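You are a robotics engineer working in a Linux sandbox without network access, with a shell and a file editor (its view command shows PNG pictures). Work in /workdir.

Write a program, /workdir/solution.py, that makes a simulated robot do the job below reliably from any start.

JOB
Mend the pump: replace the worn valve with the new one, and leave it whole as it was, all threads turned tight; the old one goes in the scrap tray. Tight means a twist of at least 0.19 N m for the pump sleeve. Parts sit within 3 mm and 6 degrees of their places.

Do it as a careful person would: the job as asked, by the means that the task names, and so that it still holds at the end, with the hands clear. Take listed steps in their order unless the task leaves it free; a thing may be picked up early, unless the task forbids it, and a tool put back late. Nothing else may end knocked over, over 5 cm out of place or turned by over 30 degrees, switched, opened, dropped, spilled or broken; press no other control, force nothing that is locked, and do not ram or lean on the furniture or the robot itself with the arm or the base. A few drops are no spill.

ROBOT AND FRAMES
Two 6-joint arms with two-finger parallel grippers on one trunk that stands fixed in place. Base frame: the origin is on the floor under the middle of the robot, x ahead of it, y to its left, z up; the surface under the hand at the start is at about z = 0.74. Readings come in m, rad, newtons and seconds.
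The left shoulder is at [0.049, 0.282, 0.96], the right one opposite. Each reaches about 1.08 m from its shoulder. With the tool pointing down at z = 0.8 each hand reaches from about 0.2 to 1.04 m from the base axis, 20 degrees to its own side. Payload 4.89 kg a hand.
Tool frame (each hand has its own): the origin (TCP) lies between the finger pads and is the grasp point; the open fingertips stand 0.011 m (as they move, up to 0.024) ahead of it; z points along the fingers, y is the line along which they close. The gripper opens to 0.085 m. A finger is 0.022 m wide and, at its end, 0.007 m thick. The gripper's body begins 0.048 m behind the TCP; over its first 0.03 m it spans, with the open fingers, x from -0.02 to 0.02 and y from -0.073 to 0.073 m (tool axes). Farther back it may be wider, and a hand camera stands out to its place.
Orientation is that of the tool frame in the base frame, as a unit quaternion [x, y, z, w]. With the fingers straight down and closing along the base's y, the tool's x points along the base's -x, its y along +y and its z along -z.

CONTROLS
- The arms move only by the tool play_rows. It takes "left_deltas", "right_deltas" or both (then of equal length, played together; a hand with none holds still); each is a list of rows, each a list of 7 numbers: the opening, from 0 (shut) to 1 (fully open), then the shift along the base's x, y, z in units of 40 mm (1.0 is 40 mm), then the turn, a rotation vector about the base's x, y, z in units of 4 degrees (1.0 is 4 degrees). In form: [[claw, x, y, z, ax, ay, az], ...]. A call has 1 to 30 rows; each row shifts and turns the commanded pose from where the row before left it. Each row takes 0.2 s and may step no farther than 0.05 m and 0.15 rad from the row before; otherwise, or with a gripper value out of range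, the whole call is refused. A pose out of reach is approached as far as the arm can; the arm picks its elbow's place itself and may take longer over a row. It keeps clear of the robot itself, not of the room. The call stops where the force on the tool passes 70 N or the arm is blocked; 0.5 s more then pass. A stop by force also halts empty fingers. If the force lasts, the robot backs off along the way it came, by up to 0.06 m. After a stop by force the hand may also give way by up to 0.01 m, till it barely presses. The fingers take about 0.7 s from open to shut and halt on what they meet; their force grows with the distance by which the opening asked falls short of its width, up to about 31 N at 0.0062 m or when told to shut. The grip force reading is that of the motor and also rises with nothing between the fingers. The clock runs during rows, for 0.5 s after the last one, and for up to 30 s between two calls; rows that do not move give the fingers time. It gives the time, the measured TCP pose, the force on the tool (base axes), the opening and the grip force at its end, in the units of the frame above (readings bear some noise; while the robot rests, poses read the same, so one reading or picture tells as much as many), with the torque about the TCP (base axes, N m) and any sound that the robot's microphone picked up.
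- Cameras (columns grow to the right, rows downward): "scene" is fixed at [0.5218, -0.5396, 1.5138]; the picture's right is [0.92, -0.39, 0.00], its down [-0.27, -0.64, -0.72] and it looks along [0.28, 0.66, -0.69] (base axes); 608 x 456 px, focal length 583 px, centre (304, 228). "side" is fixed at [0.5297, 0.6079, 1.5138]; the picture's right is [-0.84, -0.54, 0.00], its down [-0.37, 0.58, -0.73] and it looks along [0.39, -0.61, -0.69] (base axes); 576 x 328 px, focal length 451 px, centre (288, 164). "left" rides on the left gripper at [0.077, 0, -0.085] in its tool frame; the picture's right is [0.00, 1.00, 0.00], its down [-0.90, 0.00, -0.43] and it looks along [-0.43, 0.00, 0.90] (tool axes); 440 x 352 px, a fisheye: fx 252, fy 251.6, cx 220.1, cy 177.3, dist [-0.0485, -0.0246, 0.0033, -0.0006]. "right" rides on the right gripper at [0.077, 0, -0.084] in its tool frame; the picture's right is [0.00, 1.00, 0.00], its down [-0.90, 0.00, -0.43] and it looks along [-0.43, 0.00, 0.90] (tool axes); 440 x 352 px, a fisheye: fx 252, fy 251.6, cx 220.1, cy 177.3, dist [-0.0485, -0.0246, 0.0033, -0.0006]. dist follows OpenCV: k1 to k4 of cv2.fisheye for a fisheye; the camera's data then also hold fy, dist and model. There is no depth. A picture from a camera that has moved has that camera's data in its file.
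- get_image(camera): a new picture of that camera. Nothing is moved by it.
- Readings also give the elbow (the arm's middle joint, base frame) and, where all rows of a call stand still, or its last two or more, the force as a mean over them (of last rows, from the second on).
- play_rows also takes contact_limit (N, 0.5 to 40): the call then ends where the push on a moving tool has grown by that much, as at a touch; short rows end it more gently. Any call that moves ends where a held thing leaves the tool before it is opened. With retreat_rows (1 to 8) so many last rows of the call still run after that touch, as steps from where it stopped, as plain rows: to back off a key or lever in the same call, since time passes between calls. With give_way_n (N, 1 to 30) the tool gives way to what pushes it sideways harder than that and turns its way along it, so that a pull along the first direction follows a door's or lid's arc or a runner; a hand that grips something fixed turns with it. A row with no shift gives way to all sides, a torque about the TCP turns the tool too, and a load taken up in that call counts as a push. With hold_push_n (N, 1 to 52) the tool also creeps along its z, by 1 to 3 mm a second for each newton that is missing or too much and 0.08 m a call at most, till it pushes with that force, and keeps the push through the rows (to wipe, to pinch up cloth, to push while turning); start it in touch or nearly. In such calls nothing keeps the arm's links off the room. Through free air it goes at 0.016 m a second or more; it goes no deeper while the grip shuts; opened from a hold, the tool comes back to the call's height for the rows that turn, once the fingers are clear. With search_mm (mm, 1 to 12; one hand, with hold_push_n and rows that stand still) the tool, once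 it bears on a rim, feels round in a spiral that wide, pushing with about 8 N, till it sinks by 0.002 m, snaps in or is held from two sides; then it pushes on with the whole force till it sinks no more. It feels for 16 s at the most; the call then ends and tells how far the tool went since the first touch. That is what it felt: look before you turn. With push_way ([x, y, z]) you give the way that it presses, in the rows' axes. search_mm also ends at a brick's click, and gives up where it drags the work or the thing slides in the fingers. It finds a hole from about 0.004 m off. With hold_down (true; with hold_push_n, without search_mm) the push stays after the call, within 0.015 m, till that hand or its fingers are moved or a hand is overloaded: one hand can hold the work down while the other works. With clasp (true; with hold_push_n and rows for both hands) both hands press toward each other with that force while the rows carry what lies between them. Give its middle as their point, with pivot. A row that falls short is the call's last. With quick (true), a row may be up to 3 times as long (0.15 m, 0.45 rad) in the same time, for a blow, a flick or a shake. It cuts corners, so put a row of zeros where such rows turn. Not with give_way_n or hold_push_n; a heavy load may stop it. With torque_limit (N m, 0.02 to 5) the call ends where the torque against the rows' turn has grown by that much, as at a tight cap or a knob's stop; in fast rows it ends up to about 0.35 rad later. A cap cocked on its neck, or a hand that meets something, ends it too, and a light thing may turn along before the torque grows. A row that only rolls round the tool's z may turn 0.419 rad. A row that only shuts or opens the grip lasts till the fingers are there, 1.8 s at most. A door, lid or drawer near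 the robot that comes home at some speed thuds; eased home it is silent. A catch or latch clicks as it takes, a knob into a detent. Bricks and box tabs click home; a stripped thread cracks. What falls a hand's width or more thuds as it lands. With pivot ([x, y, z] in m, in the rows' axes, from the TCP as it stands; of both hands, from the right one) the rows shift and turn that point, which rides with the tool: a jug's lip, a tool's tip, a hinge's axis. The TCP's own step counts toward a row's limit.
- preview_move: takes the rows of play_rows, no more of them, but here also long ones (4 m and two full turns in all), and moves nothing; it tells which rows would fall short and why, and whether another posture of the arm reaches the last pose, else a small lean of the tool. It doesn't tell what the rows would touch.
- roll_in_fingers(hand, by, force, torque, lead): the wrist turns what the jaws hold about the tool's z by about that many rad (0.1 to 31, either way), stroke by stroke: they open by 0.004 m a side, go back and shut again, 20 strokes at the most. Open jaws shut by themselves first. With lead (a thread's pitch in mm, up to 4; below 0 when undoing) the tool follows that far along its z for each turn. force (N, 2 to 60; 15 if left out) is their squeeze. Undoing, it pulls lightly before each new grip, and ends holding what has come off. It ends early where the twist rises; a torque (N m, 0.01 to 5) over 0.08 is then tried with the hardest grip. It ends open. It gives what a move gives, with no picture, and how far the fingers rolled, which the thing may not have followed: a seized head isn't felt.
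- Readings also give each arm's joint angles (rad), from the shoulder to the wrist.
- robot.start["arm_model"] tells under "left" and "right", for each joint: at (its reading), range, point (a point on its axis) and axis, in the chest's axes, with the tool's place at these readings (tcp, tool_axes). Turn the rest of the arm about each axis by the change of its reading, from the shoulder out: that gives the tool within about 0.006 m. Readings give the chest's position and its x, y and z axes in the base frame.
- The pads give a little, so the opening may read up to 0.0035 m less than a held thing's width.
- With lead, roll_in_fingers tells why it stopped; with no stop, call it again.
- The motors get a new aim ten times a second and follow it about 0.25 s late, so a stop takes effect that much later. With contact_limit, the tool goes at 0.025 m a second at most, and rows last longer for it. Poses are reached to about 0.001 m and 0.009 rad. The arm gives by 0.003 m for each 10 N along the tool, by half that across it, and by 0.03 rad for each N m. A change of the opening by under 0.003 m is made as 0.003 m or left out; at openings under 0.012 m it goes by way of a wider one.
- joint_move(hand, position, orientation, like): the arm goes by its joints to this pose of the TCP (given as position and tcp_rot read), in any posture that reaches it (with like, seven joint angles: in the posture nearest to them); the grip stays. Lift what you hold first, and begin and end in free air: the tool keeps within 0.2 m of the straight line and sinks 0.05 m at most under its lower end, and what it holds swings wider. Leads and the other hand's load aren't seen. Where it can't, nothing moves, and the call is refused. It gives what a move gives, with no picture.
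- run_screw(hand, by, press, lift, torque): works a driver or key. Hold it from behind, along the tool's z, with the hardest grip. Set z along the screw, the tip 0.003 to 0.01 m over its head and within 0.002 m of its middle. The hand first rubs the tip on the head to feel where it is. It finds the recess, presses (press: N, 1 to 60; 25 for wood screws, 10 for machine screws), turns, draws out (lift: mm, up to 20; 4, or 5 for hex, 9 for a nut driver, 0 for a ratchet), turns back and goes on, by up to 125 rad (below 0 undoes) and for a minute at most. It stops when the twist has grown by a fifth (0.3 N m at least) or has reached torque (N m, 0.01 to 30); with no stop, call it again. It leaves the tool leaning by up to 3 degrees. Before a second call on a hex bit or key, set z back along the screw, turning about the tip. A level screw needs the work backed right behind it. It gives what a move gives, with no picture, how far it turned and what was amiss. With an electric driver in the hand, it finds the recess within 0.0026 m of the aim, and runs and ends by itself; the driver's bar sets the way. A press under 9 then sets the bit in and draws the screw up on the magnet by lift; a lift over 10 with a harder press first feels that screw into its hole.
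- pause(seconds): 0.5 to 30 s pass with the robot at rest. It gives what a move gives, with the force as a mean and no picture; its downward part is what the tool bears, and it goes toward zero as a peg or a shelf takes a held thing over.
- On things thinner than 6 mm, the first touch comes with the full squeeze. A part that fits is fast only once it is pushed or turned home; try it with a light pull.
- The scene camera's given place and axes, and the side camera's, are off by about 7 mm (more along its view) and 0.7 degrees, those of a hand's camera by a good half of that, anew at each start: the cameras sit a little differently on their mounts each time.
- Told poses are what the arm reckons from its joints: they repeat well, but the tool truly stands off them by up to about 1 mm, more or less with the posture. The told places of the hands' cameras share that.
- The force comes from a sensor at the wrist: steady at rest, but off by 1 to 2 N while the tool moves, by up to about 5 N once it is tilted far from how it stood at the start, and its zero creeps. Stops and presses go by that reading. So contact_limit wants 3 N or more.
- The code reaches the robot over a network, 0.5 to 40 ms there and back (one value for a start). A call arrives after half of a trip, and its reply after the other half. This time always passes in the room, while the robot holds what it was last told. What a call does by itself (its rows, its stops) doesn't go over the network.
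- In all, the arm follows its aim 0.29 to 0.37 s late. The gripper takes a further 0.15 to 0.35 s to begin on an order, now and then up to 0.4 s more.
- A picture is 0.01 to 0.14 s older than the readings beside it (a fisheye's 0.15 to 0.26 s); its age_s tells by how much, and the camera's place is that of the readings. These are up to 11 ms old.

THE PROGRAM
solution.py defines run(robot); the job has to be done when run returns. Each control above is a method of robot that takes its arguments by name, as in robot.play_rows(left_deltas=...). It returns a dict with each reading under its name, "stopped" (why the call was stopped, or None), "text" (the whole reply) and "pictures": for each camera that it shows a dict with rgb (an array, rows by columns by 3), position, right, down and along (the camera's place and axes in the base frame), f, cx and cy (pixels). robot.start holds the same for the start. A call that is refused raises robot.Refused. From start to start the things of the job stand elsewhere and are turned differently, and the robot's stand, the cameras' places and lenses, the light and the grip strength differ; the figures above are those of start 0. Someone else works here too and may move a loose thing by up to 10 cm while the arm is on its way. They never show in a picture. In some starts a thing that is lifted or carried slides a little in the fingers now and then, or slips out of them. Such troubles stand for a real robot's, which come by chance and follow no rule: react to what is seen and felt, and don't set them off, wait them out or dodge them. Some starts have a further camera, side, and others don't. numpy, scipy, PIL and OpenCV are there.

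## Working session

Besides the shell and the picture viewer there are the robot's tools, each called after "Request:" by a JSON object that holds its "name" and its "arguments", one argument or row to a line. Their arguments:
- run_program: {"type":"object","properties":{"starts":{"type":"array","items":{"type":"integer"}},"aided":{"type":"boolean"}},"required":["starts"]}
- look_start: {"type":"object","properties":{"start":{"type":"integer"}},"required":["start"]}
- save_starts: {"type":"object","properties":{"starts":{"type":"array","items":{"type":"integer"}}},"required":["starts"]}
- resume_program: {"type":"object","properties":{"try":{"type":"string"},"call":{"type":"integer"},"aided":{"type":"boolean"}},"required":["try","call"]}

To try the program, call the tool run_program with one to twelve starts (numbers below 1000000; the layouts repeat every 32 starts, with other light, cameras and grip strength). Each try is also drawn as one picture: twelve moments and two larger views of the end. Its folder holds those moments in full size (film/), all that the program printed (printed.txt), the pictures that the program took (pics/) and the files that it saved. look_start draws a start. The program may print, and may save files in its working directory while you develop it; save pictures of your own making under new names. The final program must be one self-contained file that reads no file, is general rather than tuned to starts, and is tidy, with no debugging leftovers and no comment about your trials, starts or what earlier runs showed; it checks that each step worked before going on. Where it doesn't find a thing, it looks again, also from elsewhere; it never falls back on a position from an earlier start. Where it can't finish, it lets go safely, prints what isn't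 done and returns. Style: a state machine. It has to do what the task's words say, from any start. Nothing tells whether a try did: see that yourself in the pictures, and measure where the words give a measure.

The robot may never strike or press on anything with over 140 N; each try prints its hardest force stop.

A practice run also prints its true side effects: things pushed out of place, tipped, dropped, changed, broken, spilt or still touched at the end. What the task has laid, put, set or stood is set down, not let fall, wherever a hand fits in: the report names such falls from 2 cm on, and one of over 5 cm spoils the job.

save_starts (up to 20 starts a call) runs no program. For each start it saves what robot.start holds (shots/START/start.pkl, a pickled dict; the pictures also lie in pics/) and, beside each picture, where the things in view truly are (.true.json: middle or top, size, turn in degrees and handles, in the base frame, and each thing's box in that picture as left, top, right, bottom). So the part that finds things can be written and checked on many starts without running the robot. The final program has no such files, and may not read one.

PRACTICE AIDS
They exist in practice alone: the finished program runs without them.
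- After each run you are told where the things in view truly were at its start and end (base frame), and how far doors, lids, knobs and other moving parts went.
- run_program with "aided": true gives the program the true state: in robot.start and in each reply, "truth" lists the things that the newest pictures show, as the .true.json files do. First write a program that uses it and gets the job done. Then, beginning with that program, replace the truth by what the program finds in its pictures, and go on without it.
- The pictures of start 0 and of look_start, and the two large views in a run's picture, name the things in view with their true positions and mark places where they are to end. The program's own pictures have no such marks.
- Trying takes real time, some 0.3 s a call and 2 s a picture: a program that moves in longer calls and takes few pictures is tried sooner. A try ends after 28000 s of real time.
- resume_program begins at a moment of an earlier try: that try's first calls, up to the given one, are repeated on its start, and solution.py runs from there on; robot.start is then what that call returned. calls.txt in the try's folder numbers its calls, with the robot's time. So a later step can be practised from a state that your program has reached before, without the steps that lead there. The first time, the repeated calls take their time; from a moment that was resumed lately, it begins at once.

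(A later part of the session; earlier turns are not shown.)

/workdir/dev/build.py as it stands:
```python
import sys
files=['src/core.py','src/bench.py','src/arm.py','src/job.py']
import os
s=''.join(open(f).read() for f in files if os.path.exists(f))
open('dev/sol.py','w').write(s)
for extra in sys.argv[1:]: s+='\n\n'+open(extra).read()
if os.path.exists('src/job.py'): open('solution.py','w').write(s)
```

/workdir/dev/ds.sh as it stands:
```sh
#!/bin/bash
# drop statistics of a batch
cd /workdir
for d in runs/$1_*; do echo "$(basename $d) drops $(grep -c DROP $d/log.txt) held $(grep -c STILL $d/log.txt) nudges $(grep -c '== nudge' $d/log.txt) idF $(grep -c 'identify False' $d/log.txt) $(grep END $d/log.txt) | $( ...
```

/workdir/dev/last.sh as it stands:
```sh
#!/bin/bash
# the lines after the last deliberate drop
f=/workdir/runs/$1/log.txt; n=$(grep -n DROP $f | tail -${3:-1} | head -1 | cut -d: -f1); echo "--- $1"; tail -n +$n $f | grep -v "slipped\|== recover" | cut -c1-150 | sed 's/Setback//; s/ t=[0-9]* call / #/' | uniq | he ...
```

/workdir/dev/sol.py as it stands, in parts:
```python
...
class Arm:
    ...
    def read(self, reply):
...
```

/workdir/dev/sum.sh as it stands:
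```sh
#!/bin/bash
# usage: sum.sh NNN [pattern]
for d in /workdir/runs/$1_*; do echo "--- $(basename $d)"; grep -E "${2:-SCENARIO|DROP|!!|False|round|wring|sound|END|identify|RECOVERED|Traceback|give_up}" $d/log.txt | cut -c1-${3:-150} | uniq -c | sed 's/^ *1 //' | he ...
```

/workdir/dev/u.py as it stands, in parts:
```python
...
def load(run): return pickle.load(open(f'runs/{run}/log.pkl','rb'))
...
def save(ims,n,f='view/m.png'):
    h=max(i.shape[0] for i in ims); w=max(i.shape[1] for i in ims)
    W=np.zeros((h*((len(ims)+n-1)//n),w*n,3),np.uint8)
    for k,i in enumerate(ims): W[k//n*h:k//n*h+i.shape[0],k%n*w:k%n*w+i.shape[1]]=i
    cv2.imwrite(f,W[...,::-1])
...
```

Request:
{"name": "run_program", "arguments": {
  "starts": [189,191,194,196,198,200,161,162,163,164,165,166],
  "aided": true
}}

```text
start 189: the program ran to its end; ended at 732 s after 406 calls; force stops 0; side effects: none; picture: runs/037_start189/film.png
truly, at the start (base frame, m): new valve middle [0.806, 0.113, 0.757], turned -13.0 degrees; pump plunger middle [0.89, 0.2, 0.875], turned -90.0 degrees; pump sleeve middle [0.89, 0.2, 0.842], turned -90.0 degrees; scrap tray top [0.852, -0.058, 0.744], turned -62.0 degrees
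truly, at the end (base frame, m): pump plunger middle [0.89, 0.2, 0.875], turned 60.0 degrees; pump sleeve middle [0.89, 0.2, 0.842], turned 10.0 degrees; worn valve middle [0.851, -0.062, 0.761], turned -90.0 degrees; scrap tray top [0.852, -0.058, 0.744], turned -62.0 degrees
The pump is mended: the new valve is in, the sleeve is tight and the worn valve lies in the tray.

start 191: the program ran to its end; ended at 427 s after 199 calls; force stops 0; side effects: pump sleeve on the floor; picture: runs/037_start191/film.png
truly, at the start (base frame, m): new valve middle [0.794, -0.186, 0.757], turned -31.0 degrees; pump plunger middle [0.84, 0.1, 0.875], turned -90.0 degrees; pump sleeve middle [0.84, 0.1, 0.842], turned -90.0 degrees; scrap tray top [0.81, -0.06, 0.744], turned -14.0 degrees; scrap tray middle [0.81, -0.06, 0.751], turned -14.0 degrees
truly, at the end (base frame, m): new valve middle [0.794, -0.186, 0.757], turned -31.0 degrees; pump bellows middle [0.84, 0.099, 0.842], turned -90.0 degrees; pump plunger middle [0.756, 0.085, 0.761], turned -169.0 degrees; pump sleeve middle [0.708, -0.699, 0.028], turned 94.0 degrees; scrap tray top [0.81, -0.06, 0.744], turned -14.0 degrees
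Stopped, because the pump sleeve wasn't found. Not done: the worn valve isn't in the tray; the new valve isn't in the pump; the pump sleeve isn't in the pump; the sleeve isn't proven tight.

start 194: the program ran to its end; ended at 607 s after 321 calls; force stops 0; side effects: none; picture: runs/037_start194/film.png
truly, at the start (base frame, m): new valve middle [0.894, 0.008, 0.757], turned -131.0 degrees; pump plunger middle [0.79, 0.1, 0.875], turned -90.0 degrees; pump sleeve middle [0.79, 0.1, 0.842], turned -90.0 degrees; scrap tray top [0.708, -0.167, 0.744], turned -151.0 degrees; scrap tray middle [0.708, -0.167, 0.751], turned -151.0 degrees
truly, at the end (base frame, m): new valve middle [0.789, 0.1, 0.828], turned -131.0 degrees; valve guide middle [0.718, 0.077, 0.754], turned -114.0 degrees; pump bellows middle [0.669, 0.22, 0.763], turned -90.0 degrees; pump plunger middle [0.79, 0.26, 0.757], turned -90.0 degrees; pump sleeve middle [0.677, 0.105, 0.771], turned -59.0 degrees; worn valve middle [0.702, -0.162, 0.761], turned -90.0 degrees; scrap tray top [0.708, -0.167, 0.744], turned -151.0 degrees
Stopped, because the step 'search' kept failing. Not done: the valve guide isn't in the pump; the pump bellows isn't in the pump; the pump plunger isn't in the pump; the pump sleeve isn't in the pump; the sleeve isn't proven tight.

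start 196: the program ran to its end; ended at 636 s after 345 calls; force stops 0; side effects: none; picture: runs/037_start196/film.png
truly, at the start (base frame, m): new valve middle [0.702, 0.113, 0.757], turned -23.0 degrees; pump plunger middle [0.74, 0.25, 0.875], turned -90.0 degrees; pump sleeve middle [0.74, 0.25, 0.842], turned -90.0 degrees; scrap tray top [0.826, 0.098, 0.744], turned -60.0 degrees; scrap tray middle [0.826, 0.098, 0.751], turned -60.0 degrees
truly, at the end (base frame, m): new valve middle [0.74, 0.25, 0.828], turned -10.0 degrees; pump plunger middle [0.74, 0.25, 0.875], turned -90.0 degrees; pump sleeve middle [0.74, 0.25, 0.842], turned -42.0 degrees; worn valve middle [0.828, 0.096, 0.761], turned -105.0 degrees; scrap tray top [0.826, 0.098, 0.744], turned -60.0 degrees
The pump is mended: the new valve is in, the sleeve is tight and the worn valve lies in the tray.

start 198: the program ran to its end; ended at 655 s after 355 calls; force stops 0; side effects: none; picture: runs/037_start198/film.png
truly, at the start (base frame, m): new valve middle [0.791, 0.147, 0.757], turned 50.0 degrees; pump plunger middle [0.84, 0.25, 0.875], turned -90.0 degrees; pump sleeve middle [0.84, 0.25, 0.842], turned -90.0 degrees; scrap tray top [0.823, 0.042, 0.744], turned -169.0 degrees; scrap tray middle [0.823, 0.042, 0.751], turned -169.0 degrees
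truly, at the end (base frame, m): new valve middle [0.84, 0.25, 0.828], turned -8.0 degrees; pump plunger middle [0.84, 0.251, 0.875], turned -50.0 degrees; pump sleeve middle [0.84, 0.25, 0.842], turned -91.0 degrees; worn valve middle [0.822, 0.041, 0.761], turned -91.0 degrees; scrap tray top [0.823, 0.042, 0.744], turned -169.0 degrees
The pump is mended: the new valve is in, the sleeve is tight and the worn valve lies in the tray.

start 200: the program ran to its end; ended at 1132 s after 698 calls; force stops 0; side effects: none; picture: runs/037_start200/film.png
truly, at the start (base frame, m): new valve middle [0.735, 0.133, 0.757], turned -101.0 degrees; pump plunger middle [0.84, 0.2, 0.875], turned -90.0 degrees; pump sleeve middle [0.84, 0.2, 0.842], turned -90.0 degrees; scrap tray top [0.953, 0.043, 0.744], turned -80.0 degrees
truly, at the end (base frame, m): new valve middle [0.841, 0.2, 0.831], turned 171.0 degrees; valve guide middle [0.843, 0.202, 0.835], turned 47.0 degrees; pump plunger middle [0.867, 0.218, 0.871], turned -86.0 degrees; pump sleeve middle [0.857, 0.211, 0.852], turned -9.0 degrees; worn valve middle [0.946, 0.038, 0.761], turned -91.0 degrees; scrap tray top [0.953, 0.043, 0.744], turned -80.0 degrees
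Stopped, because the step 'take_off' kept failing. Not done: the sleeve isn't proven tight.

start 161: the program ran to its end; ended at 581 s after 320 calls; force stops 0; side effects: none; picture: runs/037_start161/film.png
truly, at the start (base frame, m): new valve middle [0.905, 0.194, 0.757], turned -59.0 degrees; pump plunger middle [0.79, 0.2, 0.875], turned -90.0 degrees; pump sleeve middle [0.79, 0.2, 0.842], turned -90.0 degrees; scrap tray top [0.716, -0.038, 0.744], turned -73.0 degrees; scrap tray middle [0.716, -0.038, 0.751], turned -73.0 degrees
truly, at the end (base frame, m): new valve middle [0.79, 0.2, 0.828], turned -64.0 degrees; pump plunger middle [0.79, 0.2, 0.875], turned -89.0 degrees; pump sleeve middle [0.79, 0.2, 0.842], turned -62.0 degrees; worn valve middle [0.712, -0.044, 0.761], turned -90.0 degrees; scrap tray top [0.716, -0.038, 0.744], turned -73.0 degrees
The pump is mended: the new valve is in, the sleeve is tight and the worn valve lies in the tray.

start 162: the program ran to its end; ended at 987 s after 551 calls; force stops 0; side effects: none; picture: runs/037_start162/film.png
truly, at the start (base frame, m): new valve middle [0.894, 0.008, 0.757], turned -131.0 degrees; pump plunger middle [0.79, 0.1, 0.875], turned -90.0 degrees; pump sleeve middle [0.79, 0.1, 0.842], turned -90.0 degrees; scrap tray top [0.708, -0.167, 0.744], turned -151.0 degrees; scrap tray middle [0.708, -0.167, 0.751], turned -151.0 degrees
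truly, at the end (base frame, m): new valve middle [0.834, 0.061, 0.775], turned -146.0 degrees; valve guide middle [0.689, 0.271, 0.754], turned -99.0 degrees; pump bellows middle [0.789, 0.261, 0.763], turned -102.0 degrees; pump plunger middle [0.649, 0.171, 0.757], turned -96.0 degrees; pump sleeve middle [0.65, 0.06, 0.771], turned 135.0 degrees; worn valve middle [0.709, -0.168, 0.761], turned -91.0 degrees; scrap tray top [0.708, -0.167, 0.744], turned -151.0 degrees
Stopped, because the step 'search' kept failing. Not done: the new valve isn't in the pump; the valve guide isn't in the pump; the pump bellows isn't in the pump; the pump plunger isn't in the pump; the pump sleeve isn't in the pump; the sleeve isn't proven tight.

start 163: the program ran to its end; ended at 625 s after 366 calls; force stops 0; side effects: pump valve worn was dropped, not set down; picture: runs/037_start163/film.png
truly, at the start (base frame, m): new valve middle [0.868, 0.222, 0.757], turned -117.0 degrees; pump plunger middle [0.74, 0.2, 0.875], turned -90.0 degrees; pump sleeve middle [0.74, 0.2, 0.842], turned -90.0 degrees; scrap tray top [0.792, -0.101, 0.744], turned 0.0 degrees; scrap tray middle [0.792, -0.101, 0.751], turned 0.0 degrees
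truly, at the end (base frame, m): new valve middle [0.74, 0.201, 0.828], turned -116.0 degrees; pump plunger middle [0.74, 0.201, 0.875], turned -80.0 degrees; pump sleeve middle [0.74, 0.2, 0.842], turned 115.0 degrees; worn valve middle [0.794, -0.093, 0.761], turned -95.0 degrees; scrap tray top [0.792, -0.101, 0.744], turned 0.0 degrees
The pump is mended: the new valve is in, the sleeve is tight and the worn valve lies in the tray.

start 164: the program ran to its end; ended at 781 s after 410 calls; force stops 0; side effects: none; picture: runs/037_start164/film.png
truly, at the start (base frame, m): new valve middle [0.702, 0.113, 0.757], turned -23.0 degrees; pump plunger middle [0.74, 0.25, 0.875], turned -90.0 degrees; pump sleeve middle [0.74, 0.25, 0.842], turned -90.0 degrees; scrap tray top [0.826, 0.098, 0.744], turned -60.0 degrees
truly, at the end (base frame, m): new valve middle [0.74, 0.25, 0.828], turned -22.0 degrees; pump plunger middle [0.74, 0.249, 0.875], turned -59.0 degrees; pump sleeve middle [0.74, 0.25, 0.842], turned -37.0 degrees; worn valve middle [0.829, 0.065, 0.753], turned 126.0 degrees; scrap tray top [0.826, 0.098, 0.744], turned -60.0 degrees
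The pump is mended: the new valve is in, the sleeve is tight and the worn valve lies in the tray.

start 165: the program ran to its end; ended at 739 s after 415 calls; force stops 0; side effects: none; picture: runs/037_start165/film.png
truly, at the start (base frame, m): new valve middle [0.834, 0.038, 0.757], turned -4.0 degrees; pump plunger middle [0.89, 0.15, 0.875], turned -90.0 degrees; pump sleeve middle [0.89, 0.15, 0.842], turned -90.0 degrees; scrap tray top [0.861, -0.089, 0.744], turned -80.0 degrees
truly, at the end (base frame, m): new valve middle [0.89, 0.149, 0.828], turned -5.0 degrees; pump plunger middle [0.889, 0.15, 0.875], turned -111.0 degrees; pump sleeve middle [0.89, 0.15, 0.842], turned -90.0 degrees; worn valve middle [0.862, -0.094, 0.761], turned -30.0 degrees; scrap tray top [0.861, -0.089, 0.744], turned -80.0 degrees
The pump is mended: the new valve is in, the sleeve is tight and the worn valve lies in the tray.

start 166: the program ran to its end; ended at 662 s after 369 calls; force stops 0; side effects: pump valve worn was dropped, not set down; picture: runs/037_start166/film.png
truly, at the start (base frame, m): new valve middle [0.791, 0.147, 0.757], turned 50.0 degrees; pump plunger middle [0.84, 0.25, 0.875], turned -90.0 degrees; pump sleeve middle [0.84, 0.25, 0.842], turned -90.0 degrees; scrap tray top [0.823, 0.042, 0.744], turned -169.0 degrees
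truly, at the end (base frame, m): new valve middle [0.84, 0.25, 0.828], turned -13.0 degrees; pump plunger middle [0.839, 0.249, 0.875], turned 64.0 degrees; pump sleeve middle [0.84, 0.25, 0.842], turned -90.0 degrees; worn valve middle [0.82, 0.054, 0.761], turned -90.0 degrees; scrap tray top [0.823, 0.042, 0.744], turned -169.0 degrees
The pump is mended: the new valve is in, the sleeve is tight and the worn valve lies in the tray.
```

```bash
cd /workdir; dev/ds.sh 037 | cut -c1-80; dev/last.sh 037_start194 26; dev/last.sh 037_start162 30
```

```text
037_start161 drops 3 held 0 nudges 0 idF 0 END t=581 calls 320 real 304 | The pu
037_start162 drops 3 held 0 nudges 6 idF 23 END t=987 calls 551 real 612 | Stopp
037_start163 drops 5 held 0 nudges 0 idF 0 END t=625 calls 366 real 340 | The pu
037_start164 drops 4 held 0 nudges 0 idF 0 END t=781 calls 410 real 451 | The pu
037_start165 drops 5 held 0 nudges 0 idF 0 END t=738 calls 415 real 413 | The pu
037_start166 drops 6 held 0 nudges 0 idF 3 END t=662 calls 369 real 332 | The pu
037_start189 drops 6 held 0 nudges 0 idF 0 END t=732 calls 406 real 414 | The pu
037_start191 drops 1 held 0 nudges 0 idF 0 END t=428 calls 199 real 215 | Stoppe
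037_start194 drops 3 held 0 nudges 7 idF 0 END t=607 calls 321 real 396 | Stoppe
037_start196 drops 4 held 0 nudges 0 idF 0 END t=636 calls 345 real 317 | The pu
037_start198 drops 2 held 0 nudges 2 idF 0 END t=655 calls 355 real 370 | The pu
037_start200 drops 8 held 0 nudges 0 idF 6 END t=1132 calls 698 real 654 | Stopp
--- 037_start194
   DROP valve guide put_in at [0.718 0.082 0.904] off pump 0.075 call 205
== search valve guide None #210
   identify True 36 [0.708 0.046 0.749] at [0.7095, 0.0453, 0.7551] tilt 117 az 21 err [0.5, 0.3, 1.1] truetilt 111
== pick_up valve guide aside #219
   !! no grip
== nudge valve guide aside #219
  !! OutOfReach('the valve guide is out of reach')
== search valve guide None #222
   identify True 39 [0.71  0.042 0.749] at [0.7093, 0.0451, 0.7549] tilt 118 az 16 err [0.3, 0.1, 0.9] truetilt 111
== pick_up valve guide aside #231
   !! no grip
== nudge valve guide aside #231
  !! OutOfReach('the valve guide is out of reach')
== search valve guide None #234
   identify True 42 [0.707 0.048 0.749] at [0.7096, 0.0452, 0.7549] tilt 119 az 24 err [0.6, 0.2, 0.9] truetilt 111
== pick_up valve guide aside #243
   !! no grip
== nudge valve guide aside #243
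  !! OutOfReach('the valve guide is out of reach')
== search valve guide None #246
   identify True 45 [0.709 0.043 0.749] at [0.7097, 0.0452, 0.7538] tilt 118 az 14 err [0.7, 0.2, -0.2] truetilt 111
== pick_up valve guide aside #255
   !! no grip
== nudge valve guide aside #255
  !! OutOfReach('the valve guide is out of reach')
== search valve guide None #258
--- 037_start162
   DROP new valve put_in at [0.802 0.086 0.892] off pump 0.017 call 230
== check_seat new valve pump #235
   feel None off [-0.3, -0.8] F [-0.1, -0.3, 0.0] w 0.0 yaw 0 lean 0 [0.834, 0.061, 0.775]
== search new valve None #241
   identify True 43 [0.833 0.056 0.751] at [0.8354, 0.0603, 0.775] tilt 0 az -180 err [1.4, -0.7, 0.0] truetilt 0
== pick_up new valve pump #256
   !! no grip
== nudge new valve pump #256
  !! OutOfReach('the new valve is out of reach')
== search new valve None #259
   identify True 47 [0.832 0.064 0.751] at [0.8353, 0.0606, 0.775] tilt 0 az 0 err [1.3, -0.4, 0.0] truetilt 0
== pick_up new valve pump #271
   !! no grip
== nudge new valve pump #271
  !! OutOfReach('the new valve is out of reach')
== search new valve None #274
   identify False 52 [0.831 0.06  0.751] ([0.834, 0.061, 0.775], 0)
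   identify False 53 [0.831 0.06  0.751] ([0.834, 0.061, 0.775], 0)
== grope new valve None #293
== check_seat new valve None #314
   feel None off [-0.1, 1.2] F [-0.8, 0.3, 1.1] w 0.0 yaw 0 lean 0 [0.834, 0.061, 0.775]
== search new valve None #320
   identify False 56 [0.831 0.061 0.751] ([0.834, 0.061, 0.775], 0)
   identify True 57 [0.831 0.061 0.751] at [0.8357, 0.0603, 0.775] tilt 0 az -180 err [1.7, -0.7, 0.0] truetilt 0
== pick_up new valve pump #334
   !! no grip
== nudge new valve pump #334
  !! OutOfReach('the new valve is out of reach')
== search new valve None #337
   identify True 60 [0.832 0.056 0.751] at [0.8356, 0.0604, 0.775] tilt 0 az -0 err [1.6, -0.6, 0.0] truetilt 0
```

```bash
cd /workdir; dev/last.sh 037_start200 60 | cut -c1-130
```

```text
--- 037_start200
   DROP pump sleeve put_in at [0.84  0.199 0.962] off pump 0.001 call 574
== check_seat pump sleeve pump #579
   feel 19.8 off [0.4, 0.1] F [-0.8, -0.3, 2.8] w 0.0432 yaw 0 lean 0 [0.857, 0.22, 0.854]
== take_off pump sleeve aside #584
   plan left aside [0.841 0.199 0.88 ] yaw -30 lean 0
== check_seat pump sleeve aside #591
   feel 20.0 off [0.2, 0.3] F [0.1, -0.5, 1.2] w 0.0432 yaw 0 lean 0 [0.855, 0.218, 0.854]
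== take_off pump sleeve aside #595
   plan left aside [0.841 0.199 0.881] yaw 30 lean 0
   take False 0.0477 False y -0.8
== check_seat pump sleeve aside #604
   feel 16.3 off [0.1, 0.0] F [-0.5, -0.8, 2.3] w 0.0435 yaw 0 lean 0 [0.859, 0.213, 0.853]
== take_off pump sleeve aside #609
   plan left aside [0.841 0.199 0.877] yaw -75 lean 0
== check_seat pump sleeve aside #616
   feel 16.5 off [0.0, -0.2] F [-0.9, -0.6, 1.9] w 0.0432 yaw 0 lean 0 [0.859, 0.213, 0.853]
== take_off pump sleeve aside #621
   plan left aside [0.841 0.199 0.877] yaw 75 lean 0
== check_seat pump sleeve aside #628
   feel 16.4 off [0.3, 0.4] F [-0.7, -1.6, 2.4] w 0.0432 yaw 0 lean 0 [0.859, 0.213, 0.853]
== take_off pump sleeve aside #633
   plan left aside [0.841 0.199 0.877] yaw -105 lean 0
== check_seat pump sleeve aside #640
   feel 16.1 off [-0.1, 0.4] F [-0.2, -0.8, 1.4] w 0.0435 yaw 0 lean 0 [0.859, 0.212, 0.853]
== take_off pump sleeve aside #645
   plan left aside [0.841 0.199 0.877] yaw 105 lean 0
== check_seat pump sleeve aside #652
   feel 16.6 off [0.5, -0.4] F [-0.1, -0.9, 1.7] w 0.0429 yaw 0 lean 0 [0.859, 0.213, 0.853]
== take_off pump sleeve aside #657
   plan left aside [0.841 0.199 0.877] yaw -135 lean 0
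   take False 0.0483 False y -1.0
== check_seat pump sleeve aside #666
   feel 17.5 off [0.0, 0.0] F [-0.3, -0.7, 2.1] w 0.0429 yaw 0 lean 0 [0.857, 0.214, 0.853]
== take_off pump sleeve aside #671
   plan left aside [0.841 0.199 0.878] yaw 135 lean 0
== check_seat pump sleeve aside #678
   feel 17.2 off [0.0, -0.1] F [-0.1, -1.0, 2.4] w 0.0432 yaw 0 lean 0 [0.856, 0.214, 0.853]
== take_off pump sleeve aside #683
   plan left aside [0.841 0.199 0.878] yaw -150 lean 0
   take False 0.0495 False y 0.4
== check_seat pump sleeve aside #692
   feel 16.1 off [-0.2, 0.1] F [0.4, -0.5, 1.8] w 0.0432 yaw 0 lean 0 [0.857, 0.211, 0.852]
== give_up pump sleeve aside #697
END t=1132 calls 698 real 654
```

```bash
cd /workdir; cat dev/u.py | head -70; ls runs/037_start162 runs/037_start194 | head -40
```

```text
import sys,pickle,time,glob,json; sys.path[:0]=['dev']
from sol import *
from types import SimpleNamespace as NS
np.set_printoptions(linewidth=200,suppress=True,precision=2)
PARTS={p.name:p for p in [WORN]+ASSEMBLY}
def load(run): return pickle.load(open(f'runs/{run}/log.pkl','rb'))
def view(l): return View(l['cam'],l['arm'] and NS(**l['arm']))
def tr(l,name): return next((t for t in l['truth'] or [] if t['name']==name and 'centre' in t),None)
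def zoom(v,solid,half=45,sc=4,pts=None,centre=None):
    c=np.rint(v.project(solid.middle if centre is None else centre)).astype(int); x0,y0=c-half
    ys,xs=np.mgrid[0:2*half*sc,0:2*half*sc]; px=np.stack([(xs+.5)/sc-.5+x0,(ys+.5)/sc-.5+y0],-1).astype(np.float32)
    im=cv2.remap(v.rgb,px,None,cv2.INTER_CUBIC); im=(255*(im.clip(0,255)/255)**0.7).astype(np.uint8)
    if solid is not None:
        m=(solid.miss(v.eye,v.rays(px[::2,::2].reshape(-1,2)),5)<0).reshape(half*sc,half*sc).astype(np.uint8); e=np.argwhere(m>cv2.erode(m,np.ones((2,2))))*2
        im[e[::2,0],e[::2,1]]=(255,0,255)
    if pts is not None and len(pts):
        for u in (v.project(v.eye+pts@v.axes)-[x0,y0]+.5)*sc-.5:
            if 0<=u.min() and u.max()<2*half*sc-1: im[int(round(u[1])),int(round(u[0]))]=(255,255,0)
    return im
def save(ims,n,f='view/m.png'):
    h=max(i.shape[0] for i in ims); w=max(i.shape[1] for i in ims)
    W=np.zeros((h*((len(ims)+n-1)//n),w*n,3),np.uint8)
    for k,i in enumerate(ims): W[k//n*h:k//n*h+i.shape[0],k%n*w:k%n*w+i.shape[1]]=i
    cv2.imwrite(f,W[...,::-1])
def restore(f):
    d=f if isinstance(f,dict) else pickle.load(open(f,'rb')); st=pickle.load(open('shots/0/start.pkl','rb')); j=Job(NS(start=st)); b=j.bench
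    b.pump=d['pump']; b.seen_bare=d['bare']; b.stack=[PARTS[n] for n in d['stack']]; b.loose={PARTS[n]:PARTS[n].solid.at(*s) for n,s in d['loose'].items()}
    for n,s in d['furn'].items(): setattr(b,n,s and globals()[n.upper()].at(*s))
    for a,e in zip(j.arms,d['arms']):
        a.base=e['base']; a.pose=Pose(*e['pose']); a.place,a.axes=a.pose.place,a.pose.axes; a.held=PARTS.get(e['held']); a.in_hand=a.held and a.held.solid.at(*e['in_hand']); a.width=e['width']; a.opening=e['opening']; a.held_width=e['held_width']
        if a.side==d.get('side'): j.arm=a
    j.main_arm=min(j.arms,key=lambda a:apart(a.base,b.pump)); j.part=PARTS.get(d['part']); j.goal=d['goal']
    return j,d
runs/037_start162:
bench.pkl
calls.txt
fail_256.pkl
fail_271.pkl
fail_334.pkl
fail_346.pkl
fail_364.pkl
fail_490.pkl
film
film.png
log.pkl
log.txt
pics
printed.txt
solution.py

runs/037_start194:
bench.pkl
calls.txt
fail_219.pkl
fail_231.pkl
fail_243.pkl
fail_255.pkl
fail_268.pkl
fail_303.pkl
fail_316.pkl
film
film.png
log.pkl
log.txt
pics
printed.txt
solution.py
```

```bash
cd /workdir; python3 dev/build.py >/dev/null; cat > /tmp/v.py <<'EOF'
exec(open('dev/u.py').read())
ims=[]
for r,k in (('037_start162',[42,43]),('037_start194',[35,36])):
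    L=load(r)
    for i in k: ims.append(L[i]['cam']['rgb'])
save(ims,2)
EOF
python3 /tmp/v.py
```

```text
(no output)
```

View /workdir/view/m.png

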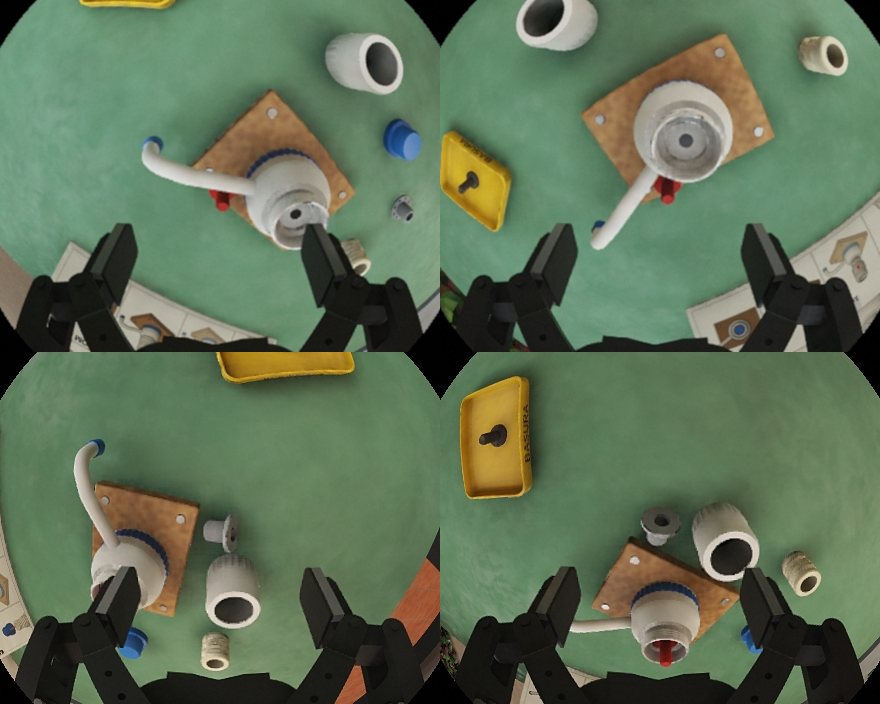

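```bash
cd /workdir; python3 dev/build.py dev/trace.py
```

```text
(no output)
```

Request:
{"name": "run_program", "arguments": {
  "starts": [1024,1025,1026,1027,1028,1029,1030,1031,1032,1033,1034,1042],
  "aided": true
}}

```text
start 1024: the program ran to its end; ended at 545 s after 290 calls; force stops 0; side effects: none; picture: runs/038_start1024/film.png
truly, at the start (base frame, m): new valve middle [0.954, 0.072, 0.757], turned 80.0 degrees; pump plunger middle [0.79, 0.1, 0.875], turned -90.0 degrees; pump sleeve middle [0.79, 0.1, 0.842], turned -90.0 degrees; scrap tray top [0.724, -0.129, 0.744], turned -38.0 degrees; scrap tray middle [0.724, -0.129, 0.751], turned -38.0 degrees
truly, at the end (base frame, m): new valve middle [0.79, 0.1, 0.828], turned 140.0 degrees; pump plunger middle [0.789, 0.1, 0.875], turned -89.0 degrees; pump sleeve middle [0.79, 0.1, 0.842], turned -90.0 degrees; worn valve middle [0.726, -0.134, 0.761], turned -90.0 degrees; scrap tray top [0.724, -0.129, 0.744], turned -38.0 degrees
The pump is mended: the new valve is in, the sleeve is tight and the worn valve lies in the tray.

start 1025: the program ran to its end; ended at 495 s after 269 calls; force stops 0; side effects: none; picture: runs/038_start1025/film.png
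truly, at the start (base frame, m): new valve middle [0.905, 0.194, 0.757], turned -59.0 degrees; pump plunger middle [0.79, 0.2, 0.875], turned -90.0 degrees; pump sleeve middle [0.79, 0.2, 0.842], turned -90.0 degrees; scrap tray top [0.716, -0.038, 0.744], turned -73.0 degrees
truly, at the end (base frame, m): new valve middle [0.79, 0.2, 0.828], turned -58.0 degrees; pump plunger middle [0.79, 0.2, 0.875], turned -83.0 degrees; pump sleeve middle [0.79, 0.2, 0.842], turned -91.0 degrees; worn valve middle [0.72, -0.044, 0.761], turned -90.0 degrees; scrap tray top [0.716, -0.038, 0.744], turned -73.0 degrees
The pump is mended: the new valve is in, the sleeve is tight and the worn valve lies in the tray.

start 1026: the program ran to its end; ended at 514 s after 273 calls; force stops 0; side effects: none; picture: runs/038_start1026/film.png
truly, at the start (base frame, m): new valve middle [0.894, 0.008, 0.757], turned -131.0 degrees; pump plunger middle [0.79, 0.1, 0.875], turned -90.0 degrees; pump sleeve middle [0.79, 0.1, 0.842], turned -90.0 degrees; scrap tray top [0.708, -0.167, 0.744], turned -151.0 degrees; scrap tray middle [0.708, -0.167, 0.751], turned -151.0 degrees
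truly, at the end (base frame, m): new valve middle [0.79, 0.099, 0.828], turned -133.0 degrees; pump plunger middle [0.789, 0.099, 0.875], turned -90.0 degrees; pump sleeve middle [0.79, 0.1, 0.842], turned -92.0 degrees; worn valve middle [0.712, -0.169, 0.761], turned -90.0 degrees; scrap tray top [0.708, -0.167, 0.744], turned -151.0 degrees
The pump is mended: the new valve is in, the sleeve is tight and the worn valve lies in the tray.

start 1027: the program ran to its end; ended at 526 s after 268 calls; force stops 0; side effects: none; picture: runs/038_start1027/film.png
truly, at the start (base frame, m): new valve middle [0.868, 0.222, 0.757], turned -117.0 degrees; pump plunger middle [0.74, 0.2, 0.875], turned -90.0 degrees; pump sleeve middle [0.74, 0.2, 0.842], turned -90.0 degrees; scrap tray top [0.792, -0.101, 0.744], turned 0.0 degrees; scrap tray middle [0.792, -0.101, 0.751], turned 0.0 degrees
truly, at the end (base frame, m): new valve middle [0.74, 0.199, 0.828], turned -117.0 degrees; pump plunger middle [0.74, 0.2, 0.875], turned -90.0 degrees; pump sleeve middle [0.74, 0.2, 0.842], turned -90.0 degrees; worn valve middle [0.794, -0.106, 0.761], turned -90.0 degrees; scrap tray top [0.792, -0.101, 0.744], turned 0.0 degrees
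The pump is mended: the new valve is in, the sleeve is tight and the worn valve lies in the tray.

start 1028: the program ran to its end; ended at 651 s after 371 calls; force stops 0; side effects: none; picture: runs/038_start1028/film.png
truly, at the start (base frame, m): new valve middle [0.702, 0.113, 0.757], turned -23.0 degrees; pump plunger middle [0.74, 0.25, 0.875], turned -90.0 degrees; pump sleeve middle [0.74, 0.25, 0.842], turned -90.0 degrees; scrap tray top [0.826, 0.098, 0.744], turned -60.0 degrees
truly, at the end (base frame, m): new valve middle [0.74, 0.249, 0.828], turned 133.0 degrees; pump plunger middle [0.74, 0.249, 0.875], turned -90.0 degrees; pump sleeve middle [0.74, 0.25, 0.842], turned -90.0 degrees; worn valve middle [0.828, 0.098, 0.761], turned -90.0 degrees; scrap tray top [0.826, 0.098, 0.744], turned -60.0 degrees
The pump is mended: the new valve is in, the sleeve is tight and the worn valve lies in the tray.

start 1029: the program ran to its end; ended at 513 s after 282 calls; force stops 0; side effects: none; picture: runs/038_start1029/film.png
truly, at the start (base frame, m): new valve middle [0.834, 0.038, 0.757], turned -4.0 degrees; pump plunger middle [0.89, 0.15, 0.875], turned -90.0 degrees; pump sleeve middle [0.89, 0.15, 0.842], turned -90.0 degrees; scrap tray top [0.861, -0.089, 0.744], turned -80.0 degrees
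truly, at the end (base frame, m): new valve middle [0.891, 0.15, 0.828], turned -4.0 degrees; pump plunger middle [0.89, 0.151, 0.875], turned -90.0 degrees; pump sleeve middle [0.89, 0.15, 0.842], turned -91.0 degrees; worn valve middle [0.863, -0.084, 0.761], turned -120.0 degrees; scrap tray top [0.861, -0.089, 0.744], turned -80.0 degrees
The pump is mended: the new valve is in, the sleeve is tight and the worn valve lies in the tray.

start 1030: the program ran to its end; ended at 503 s after 267 calls; force stops 0; side effects: none; picture: runs/038_start1030/film.png
truly, at the start (base frame, m): new valve middle [0.791, 0.147, 0.757], turned 50.0 degrees; pump plunger middle [0.84, 0.25, 0.875], turned -90.0 degrees; pump sleeve middle [0.84, 0.25, 0.842], turned -90.0 degrees; scrap tray top [0.823, 0.042, 0.744], turned -169.0 degrees
truly, at the end (base frame, m): new valve middle [0.84, 0.25, 0.828], turned -10.0 degrees; pump plunger middle [0.84, 0.25, 0.875], turned -90.0 degrees; pump sleeve middle [0.84, 0.25, 0.842], turned -92.0 degrees; worn valve middle [0.821, 0.038, 0.761], turned -90.0 degrees; scrap tray top [0.823, 0.042, 0.744], turned -169.0 degrees
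The pump is mended: the new valve is in, the sleeve is tight and the worn valve lies in the tray.

start 1031: the program ran to its end; ended at 511 s after 268 calls; force stops 0; side effects: none; picture: runs/038_start1031/film.png
truly, at the start (base frame, m): new valve middle [0.909, 0.036, 0.757], turned -31.0 degrees; pump plunger middle [0.79, 0.15, 0.875], turned -90.0 degrees; pump sleeve middle [0.79, 0.15, 0.842], turned -90.0 degrees; scrap tray top [0.79, -0.117, 0.744], turned -91.0 degrees; scrap tray middle [0.79, -0.117, 0.751], turned -91.0 degrees
truly, at the end (base frame, m): new valve middle [0.79, 0.149, 0.828], turned -31.0 degrees; pump plunger middle [0.79, 0.149, 0.875], turned -89.0 degrees; pump sleeve middle [0.79, 0.15, 0.842], turned -91.0 degrees; worn valve middle [0.787, -0.115, 0.761], turned -90.0 degrees; scrap tray top [0.79, -0.117, 0.744], turned -91.0 degrees
The pump is mended: the new valve is in, the sleeve is tight and the worn valve lies in the tray.

start 1032: the program ran to its end; ended at 540 s after 288 calls; force stops 0; side effects: none; picture: runs/038_start1032/film.png
truly, at the start (base frame, m): new valve middle [0.735, 0.133, 0.757], turned -101.0 degrees; pump plunger middle [0.84, 0.2, 0.875], turned -90.0 degrees; pump sleeve middle [0.84, 0.2, 0.842], turned -90.0 degrees; scrap tray top [0.953, 0.043, 0.744], turned -80.0 degrees
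truly, at the end (base frame, m): new valve middle [0.84, 0.199, 0.828], turned -101.0 degrees; pump plunger middle [0.839, 0.2, 0.875], turned -90.0 degrees; pump sleeve middle [0.84, 0.2, 0.842], turned -97.0 degrees; worn valve middle [0.956, 0.04, 0.761], turned -90.0 degrees; scrap tray top [0.953, 0.043, 0.744], turned -80.0 degrees
The pump is mended: the new valve is in, the sleeve is tight and the worn valve lies in the tray.

start 1033: the program ran to its end; ended at 507 s after 268 calls; force stops 0; side effects: none; picture: runs/038_start1033/film.png
truly, at the start (base frame, m): new valve middle [0.855, 0.181, 0.757], turned 104.0 degrees; pump plunger middle [0.74, 0.15, 0.875], turned -90.0 degrees; pump sleeve middle [0.74, 0.15, 0.842], turned -90.0 degrees; scrap tray top [0.787, -0.161, 0.744], turned -97.0 degrees
truly, at the end (base frame, m): new valve middle [0.74, 0.149, 0.828], turned 103.0 degrees; pump plunger middle [0.74, 0.149, 0.875], turned -90.0 degrees; pump sleeve middle [0.74, 0.15, 0.842], turned -91.0 degrees; worn valve middle [0.784, -0.159, 0.761], turned -90.0 degrees; scrap tray top [0.787, -0.161, 0.744], turned -97.0 degrees
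The pump is mended: the new valve is in, the sleeve is tight and the worn valve lies in the tray.

start 1034: the program ran to its end; ended at 604 s after 320 calls; force stops 0; side effects: none; picture: runs/038_start1034/film.png
truly, at the start (base frame, m): new valve middle [0.799, -0.006, 0.757], turned 128.0 degrees; pump plunger middle [0.89, 0.15, 0.875], turned -90.0 degrees; pump sleeve middle [0.89, 0.15, 0.842], turned -90.0 degrees; scrap tray top [0.93, -0.158, 0.744], turned -83.0 degrees
truly, at the end (base frame, m): new valve middle [0.89, 0.15, 0.828], turned 129.0 degrees; pump plunger middle [0.889, 0.15, 0.875], turned -75.0 degrees; pump sleeve middle [0.89, 0.15, 0.842], turned -55.0 degrees; worn valve middle [0.927, -0.158, 0.761], turned -105.0 degrees; scrap tray top [0.93, -0.158, 0.744], turned -83.0 degrees
The pump is mended: the new valve is in, the sleeve is tight and the worn valve lies in the tray.

start 1042: the program ran to its end; ended at 587 s after 299 calls; force stops 0; side effects: none; picture: runs/038_start1042/film.png
truly, at the start (base frame, m): new valve middle [0.739, -0.224, 0.757], turned 111.0 degrees; pump plunger middle [0.81, -0.3, 0.875], turned 90.0 degrees; pump sleeve middle [0.81, -0.3, 0.842], turned 90.0 degrees; scrap tray top [0.846, -0.125, 0.744], turned 102.0 degrees; pump leaflet middle [0.583, -0.326, 0.873], turned 92.0 degrees
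truly, at the end (base frame, m): new valve middle [0.81, -0.301, 0.828], turned 110.0 degrees; pump plunger middle [0.809, -0.3, 0.875], turned 90.0 degrees; pump sleeve middle [0.81, -0.3, 0.842], turned 89.0 degrees; worn valve middle [0.851, -0.12, 0.761], turned 90.0 degrees; scrap tray top [0.846, -0.125, 0.744], turned 102.0 degrees; pump leaflet middle [0.583, -0.326, 0.873], turned 92.0 degrees
The pump is mended: the new valve is in, the sleeve is tight and the worn valve lies in the tray.
```

```bash
cd /workdir; cp -r src /tmp/src_038; dev/sum.sh 038 'DROP|!!|False|round|wring|sound|identify|RECOVERED|Traceback|give_up' 130 12
```

```text
--- 038_start1024
   identify True 10 [0.952 0.071 0.751] at [0.9526, 0.0706, 0.757] tilt 0 az -0 err [-1.4, -1.4, 0.0] truetilt 0
   round True [0.7891 0.0999 0.8608]
   wring 0.69 -90.0
--- 038_start1025
   identify True 11 [0.904 0.193 0.751] at [0.905, 0.1934, 0.757] tilt 0 az -180 err [-0.0, -0.6, 0.0] truetilt 0
   wring 0.53 -91.0
--- 038_start1026
   identify True 10 [0.895 0.008 0.751] at [0.8944, 0.0078, 0.757] tilt 0 az -180 err [0.4, -0.2, 0.0] truetilt 0
   wring 0.54 -92.0
--- 038_start1027
   identify True 11 [0.868 0.22  0.751] at [0.8689, 0.2207, 0.757] tilt 0 az 0 err [0.9, -1.3, 0.0] truetilt 0
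   wring 0.88 -90.0
--- 038_start1028
   identify True 10 [0.701 0.112 0.751] at [0.702, 0.112, 0.757] tilt 0 az -0 err [0.0, -1.0, 0.0] truetilt 0
   track False at [0.702, 0.112, 0.757] tilt 0 az -0 err [60.0, 28.0, 0.0] truetilt 0
  !! Setback("the new valve isn't where it was")
   identify True 25 [0.641 0.084 0.751] at [0.6427, 0.0832, 0.757] tilt 0 az -0 err [0.7, -0.8, 0.0] truetilt 0
   sound ['thud']
  !! Setback('a part slipped out of the fingers')
   identify True 30 [0.672 0.143 0.751] at [0.6694, 0.1429, 0.7531] tilt 104 az 169 err [1.4, -1.1, 4.1] truetilt 104
   identify True 35 [0.694 0.078 0.751] at [0.6918, 0.0782, 0.7524] tilt 97 az 173 err [0.8, 0.2, 3.4] truetilt 104
   track False at [0.6106, 0.1404, 0.763] tilt 0 az 0 err [14.6, -12.6, -0.0] truetilt 0
  !! Setback("the pump bellows isn't where it was")
   identify True 46 [0.603 0.152 0.755] at [0.5968, 0.1524, 0.763] tilt 0 az -0 err [0.8, -0.6, 0.0] truetilt 0
   wring 0.65 -90.0
--- 038_start1029
   pump False [0.8903 0.1505 0.74  ] mount [0.0, 0.0, 0.0, 0.0, 0.0, 0.0] err [0.3, 0.5]
   identify True 15 [0.833 0.038 0.751] at [0.8345, 0.0385, 0.757] tilt 0 az -0 err [0.5, 0.5, 0.0] truetilt 0
   wring 0.95 -91.0
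--- 038_start1030
   identify True 10 [0.79  0.147 0.751] at [0.7911, 0.1471, 0.757] tilt 0 az 0 err [0.1, 0.1, 0.0] truetilt 0
   wring 0.56 -92.0
--- 038_start1031
   identify True 10 [0.909 0.035 0.751] at [0.9097, 0.0357, 0.757] tilt 0 az 0 err [0.7, -0.3, 0.0] truetilt 0
   wring 0.82 -91.0
--- 038_start1032
   identify True 10 [0.734 0.132 0.751] at [0.7349, 0.1322, 0.757] tilt 0 az -0 err [-0.1, -0.8, 0.0] truetilt 0
   wring 1.02 -97.0
--- 038_start1033
   identify True 11 [0.855 0.179 0.751] at [0.8554, 0.1795, 0.757] tilt 0 az -0 err [0.4, -1.5, 0.0] truetilt 0
   wring 0.89 -91.0
--- 038_start1034
   identify True 10 [ 0.798 -0.006  0.751] at [0.7985, -0.0061, 0.757] tilt 0 az -0 err [-0.5, -0.1, 0.0] truetilt 0
   sound ['thud']
  !! Setback('a part slipped out of the fingers')
   identify True 16 [0.89  0.408 0.751] at [0.8891, 0.4075, 0.757] tilt 0 az 0 err [-0.9, 0.5, -0.0] truetilt 0
   round False [0.8887 0.1502 0.8733]
  !! OutOfReach('the arm fell short of its aim')
   wring 0.63 -55.0
--- 038_start1042
   identify True 10 [ 0.736 -0.224  0.751] at [0.7383, -0.2238, 0.757] tilt 0 az 0 err [-0.7, 0.2, 0.0] truetilt 0
   track False at [0.4094, 0.1203, 0.754] tilt 0 az 180 err [-66.6, -56.7, 0.0] truetilt 0
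  !! Setback("the valve guide isn't where it was")
   identify True 28 [0.474 0.177 0.749] at [0.4759, 0.1769, 0.754] tilt 0 az -0 err [-0.1, -0.1, 0.0] truetilt 0
   wring 0.64 89.0
```

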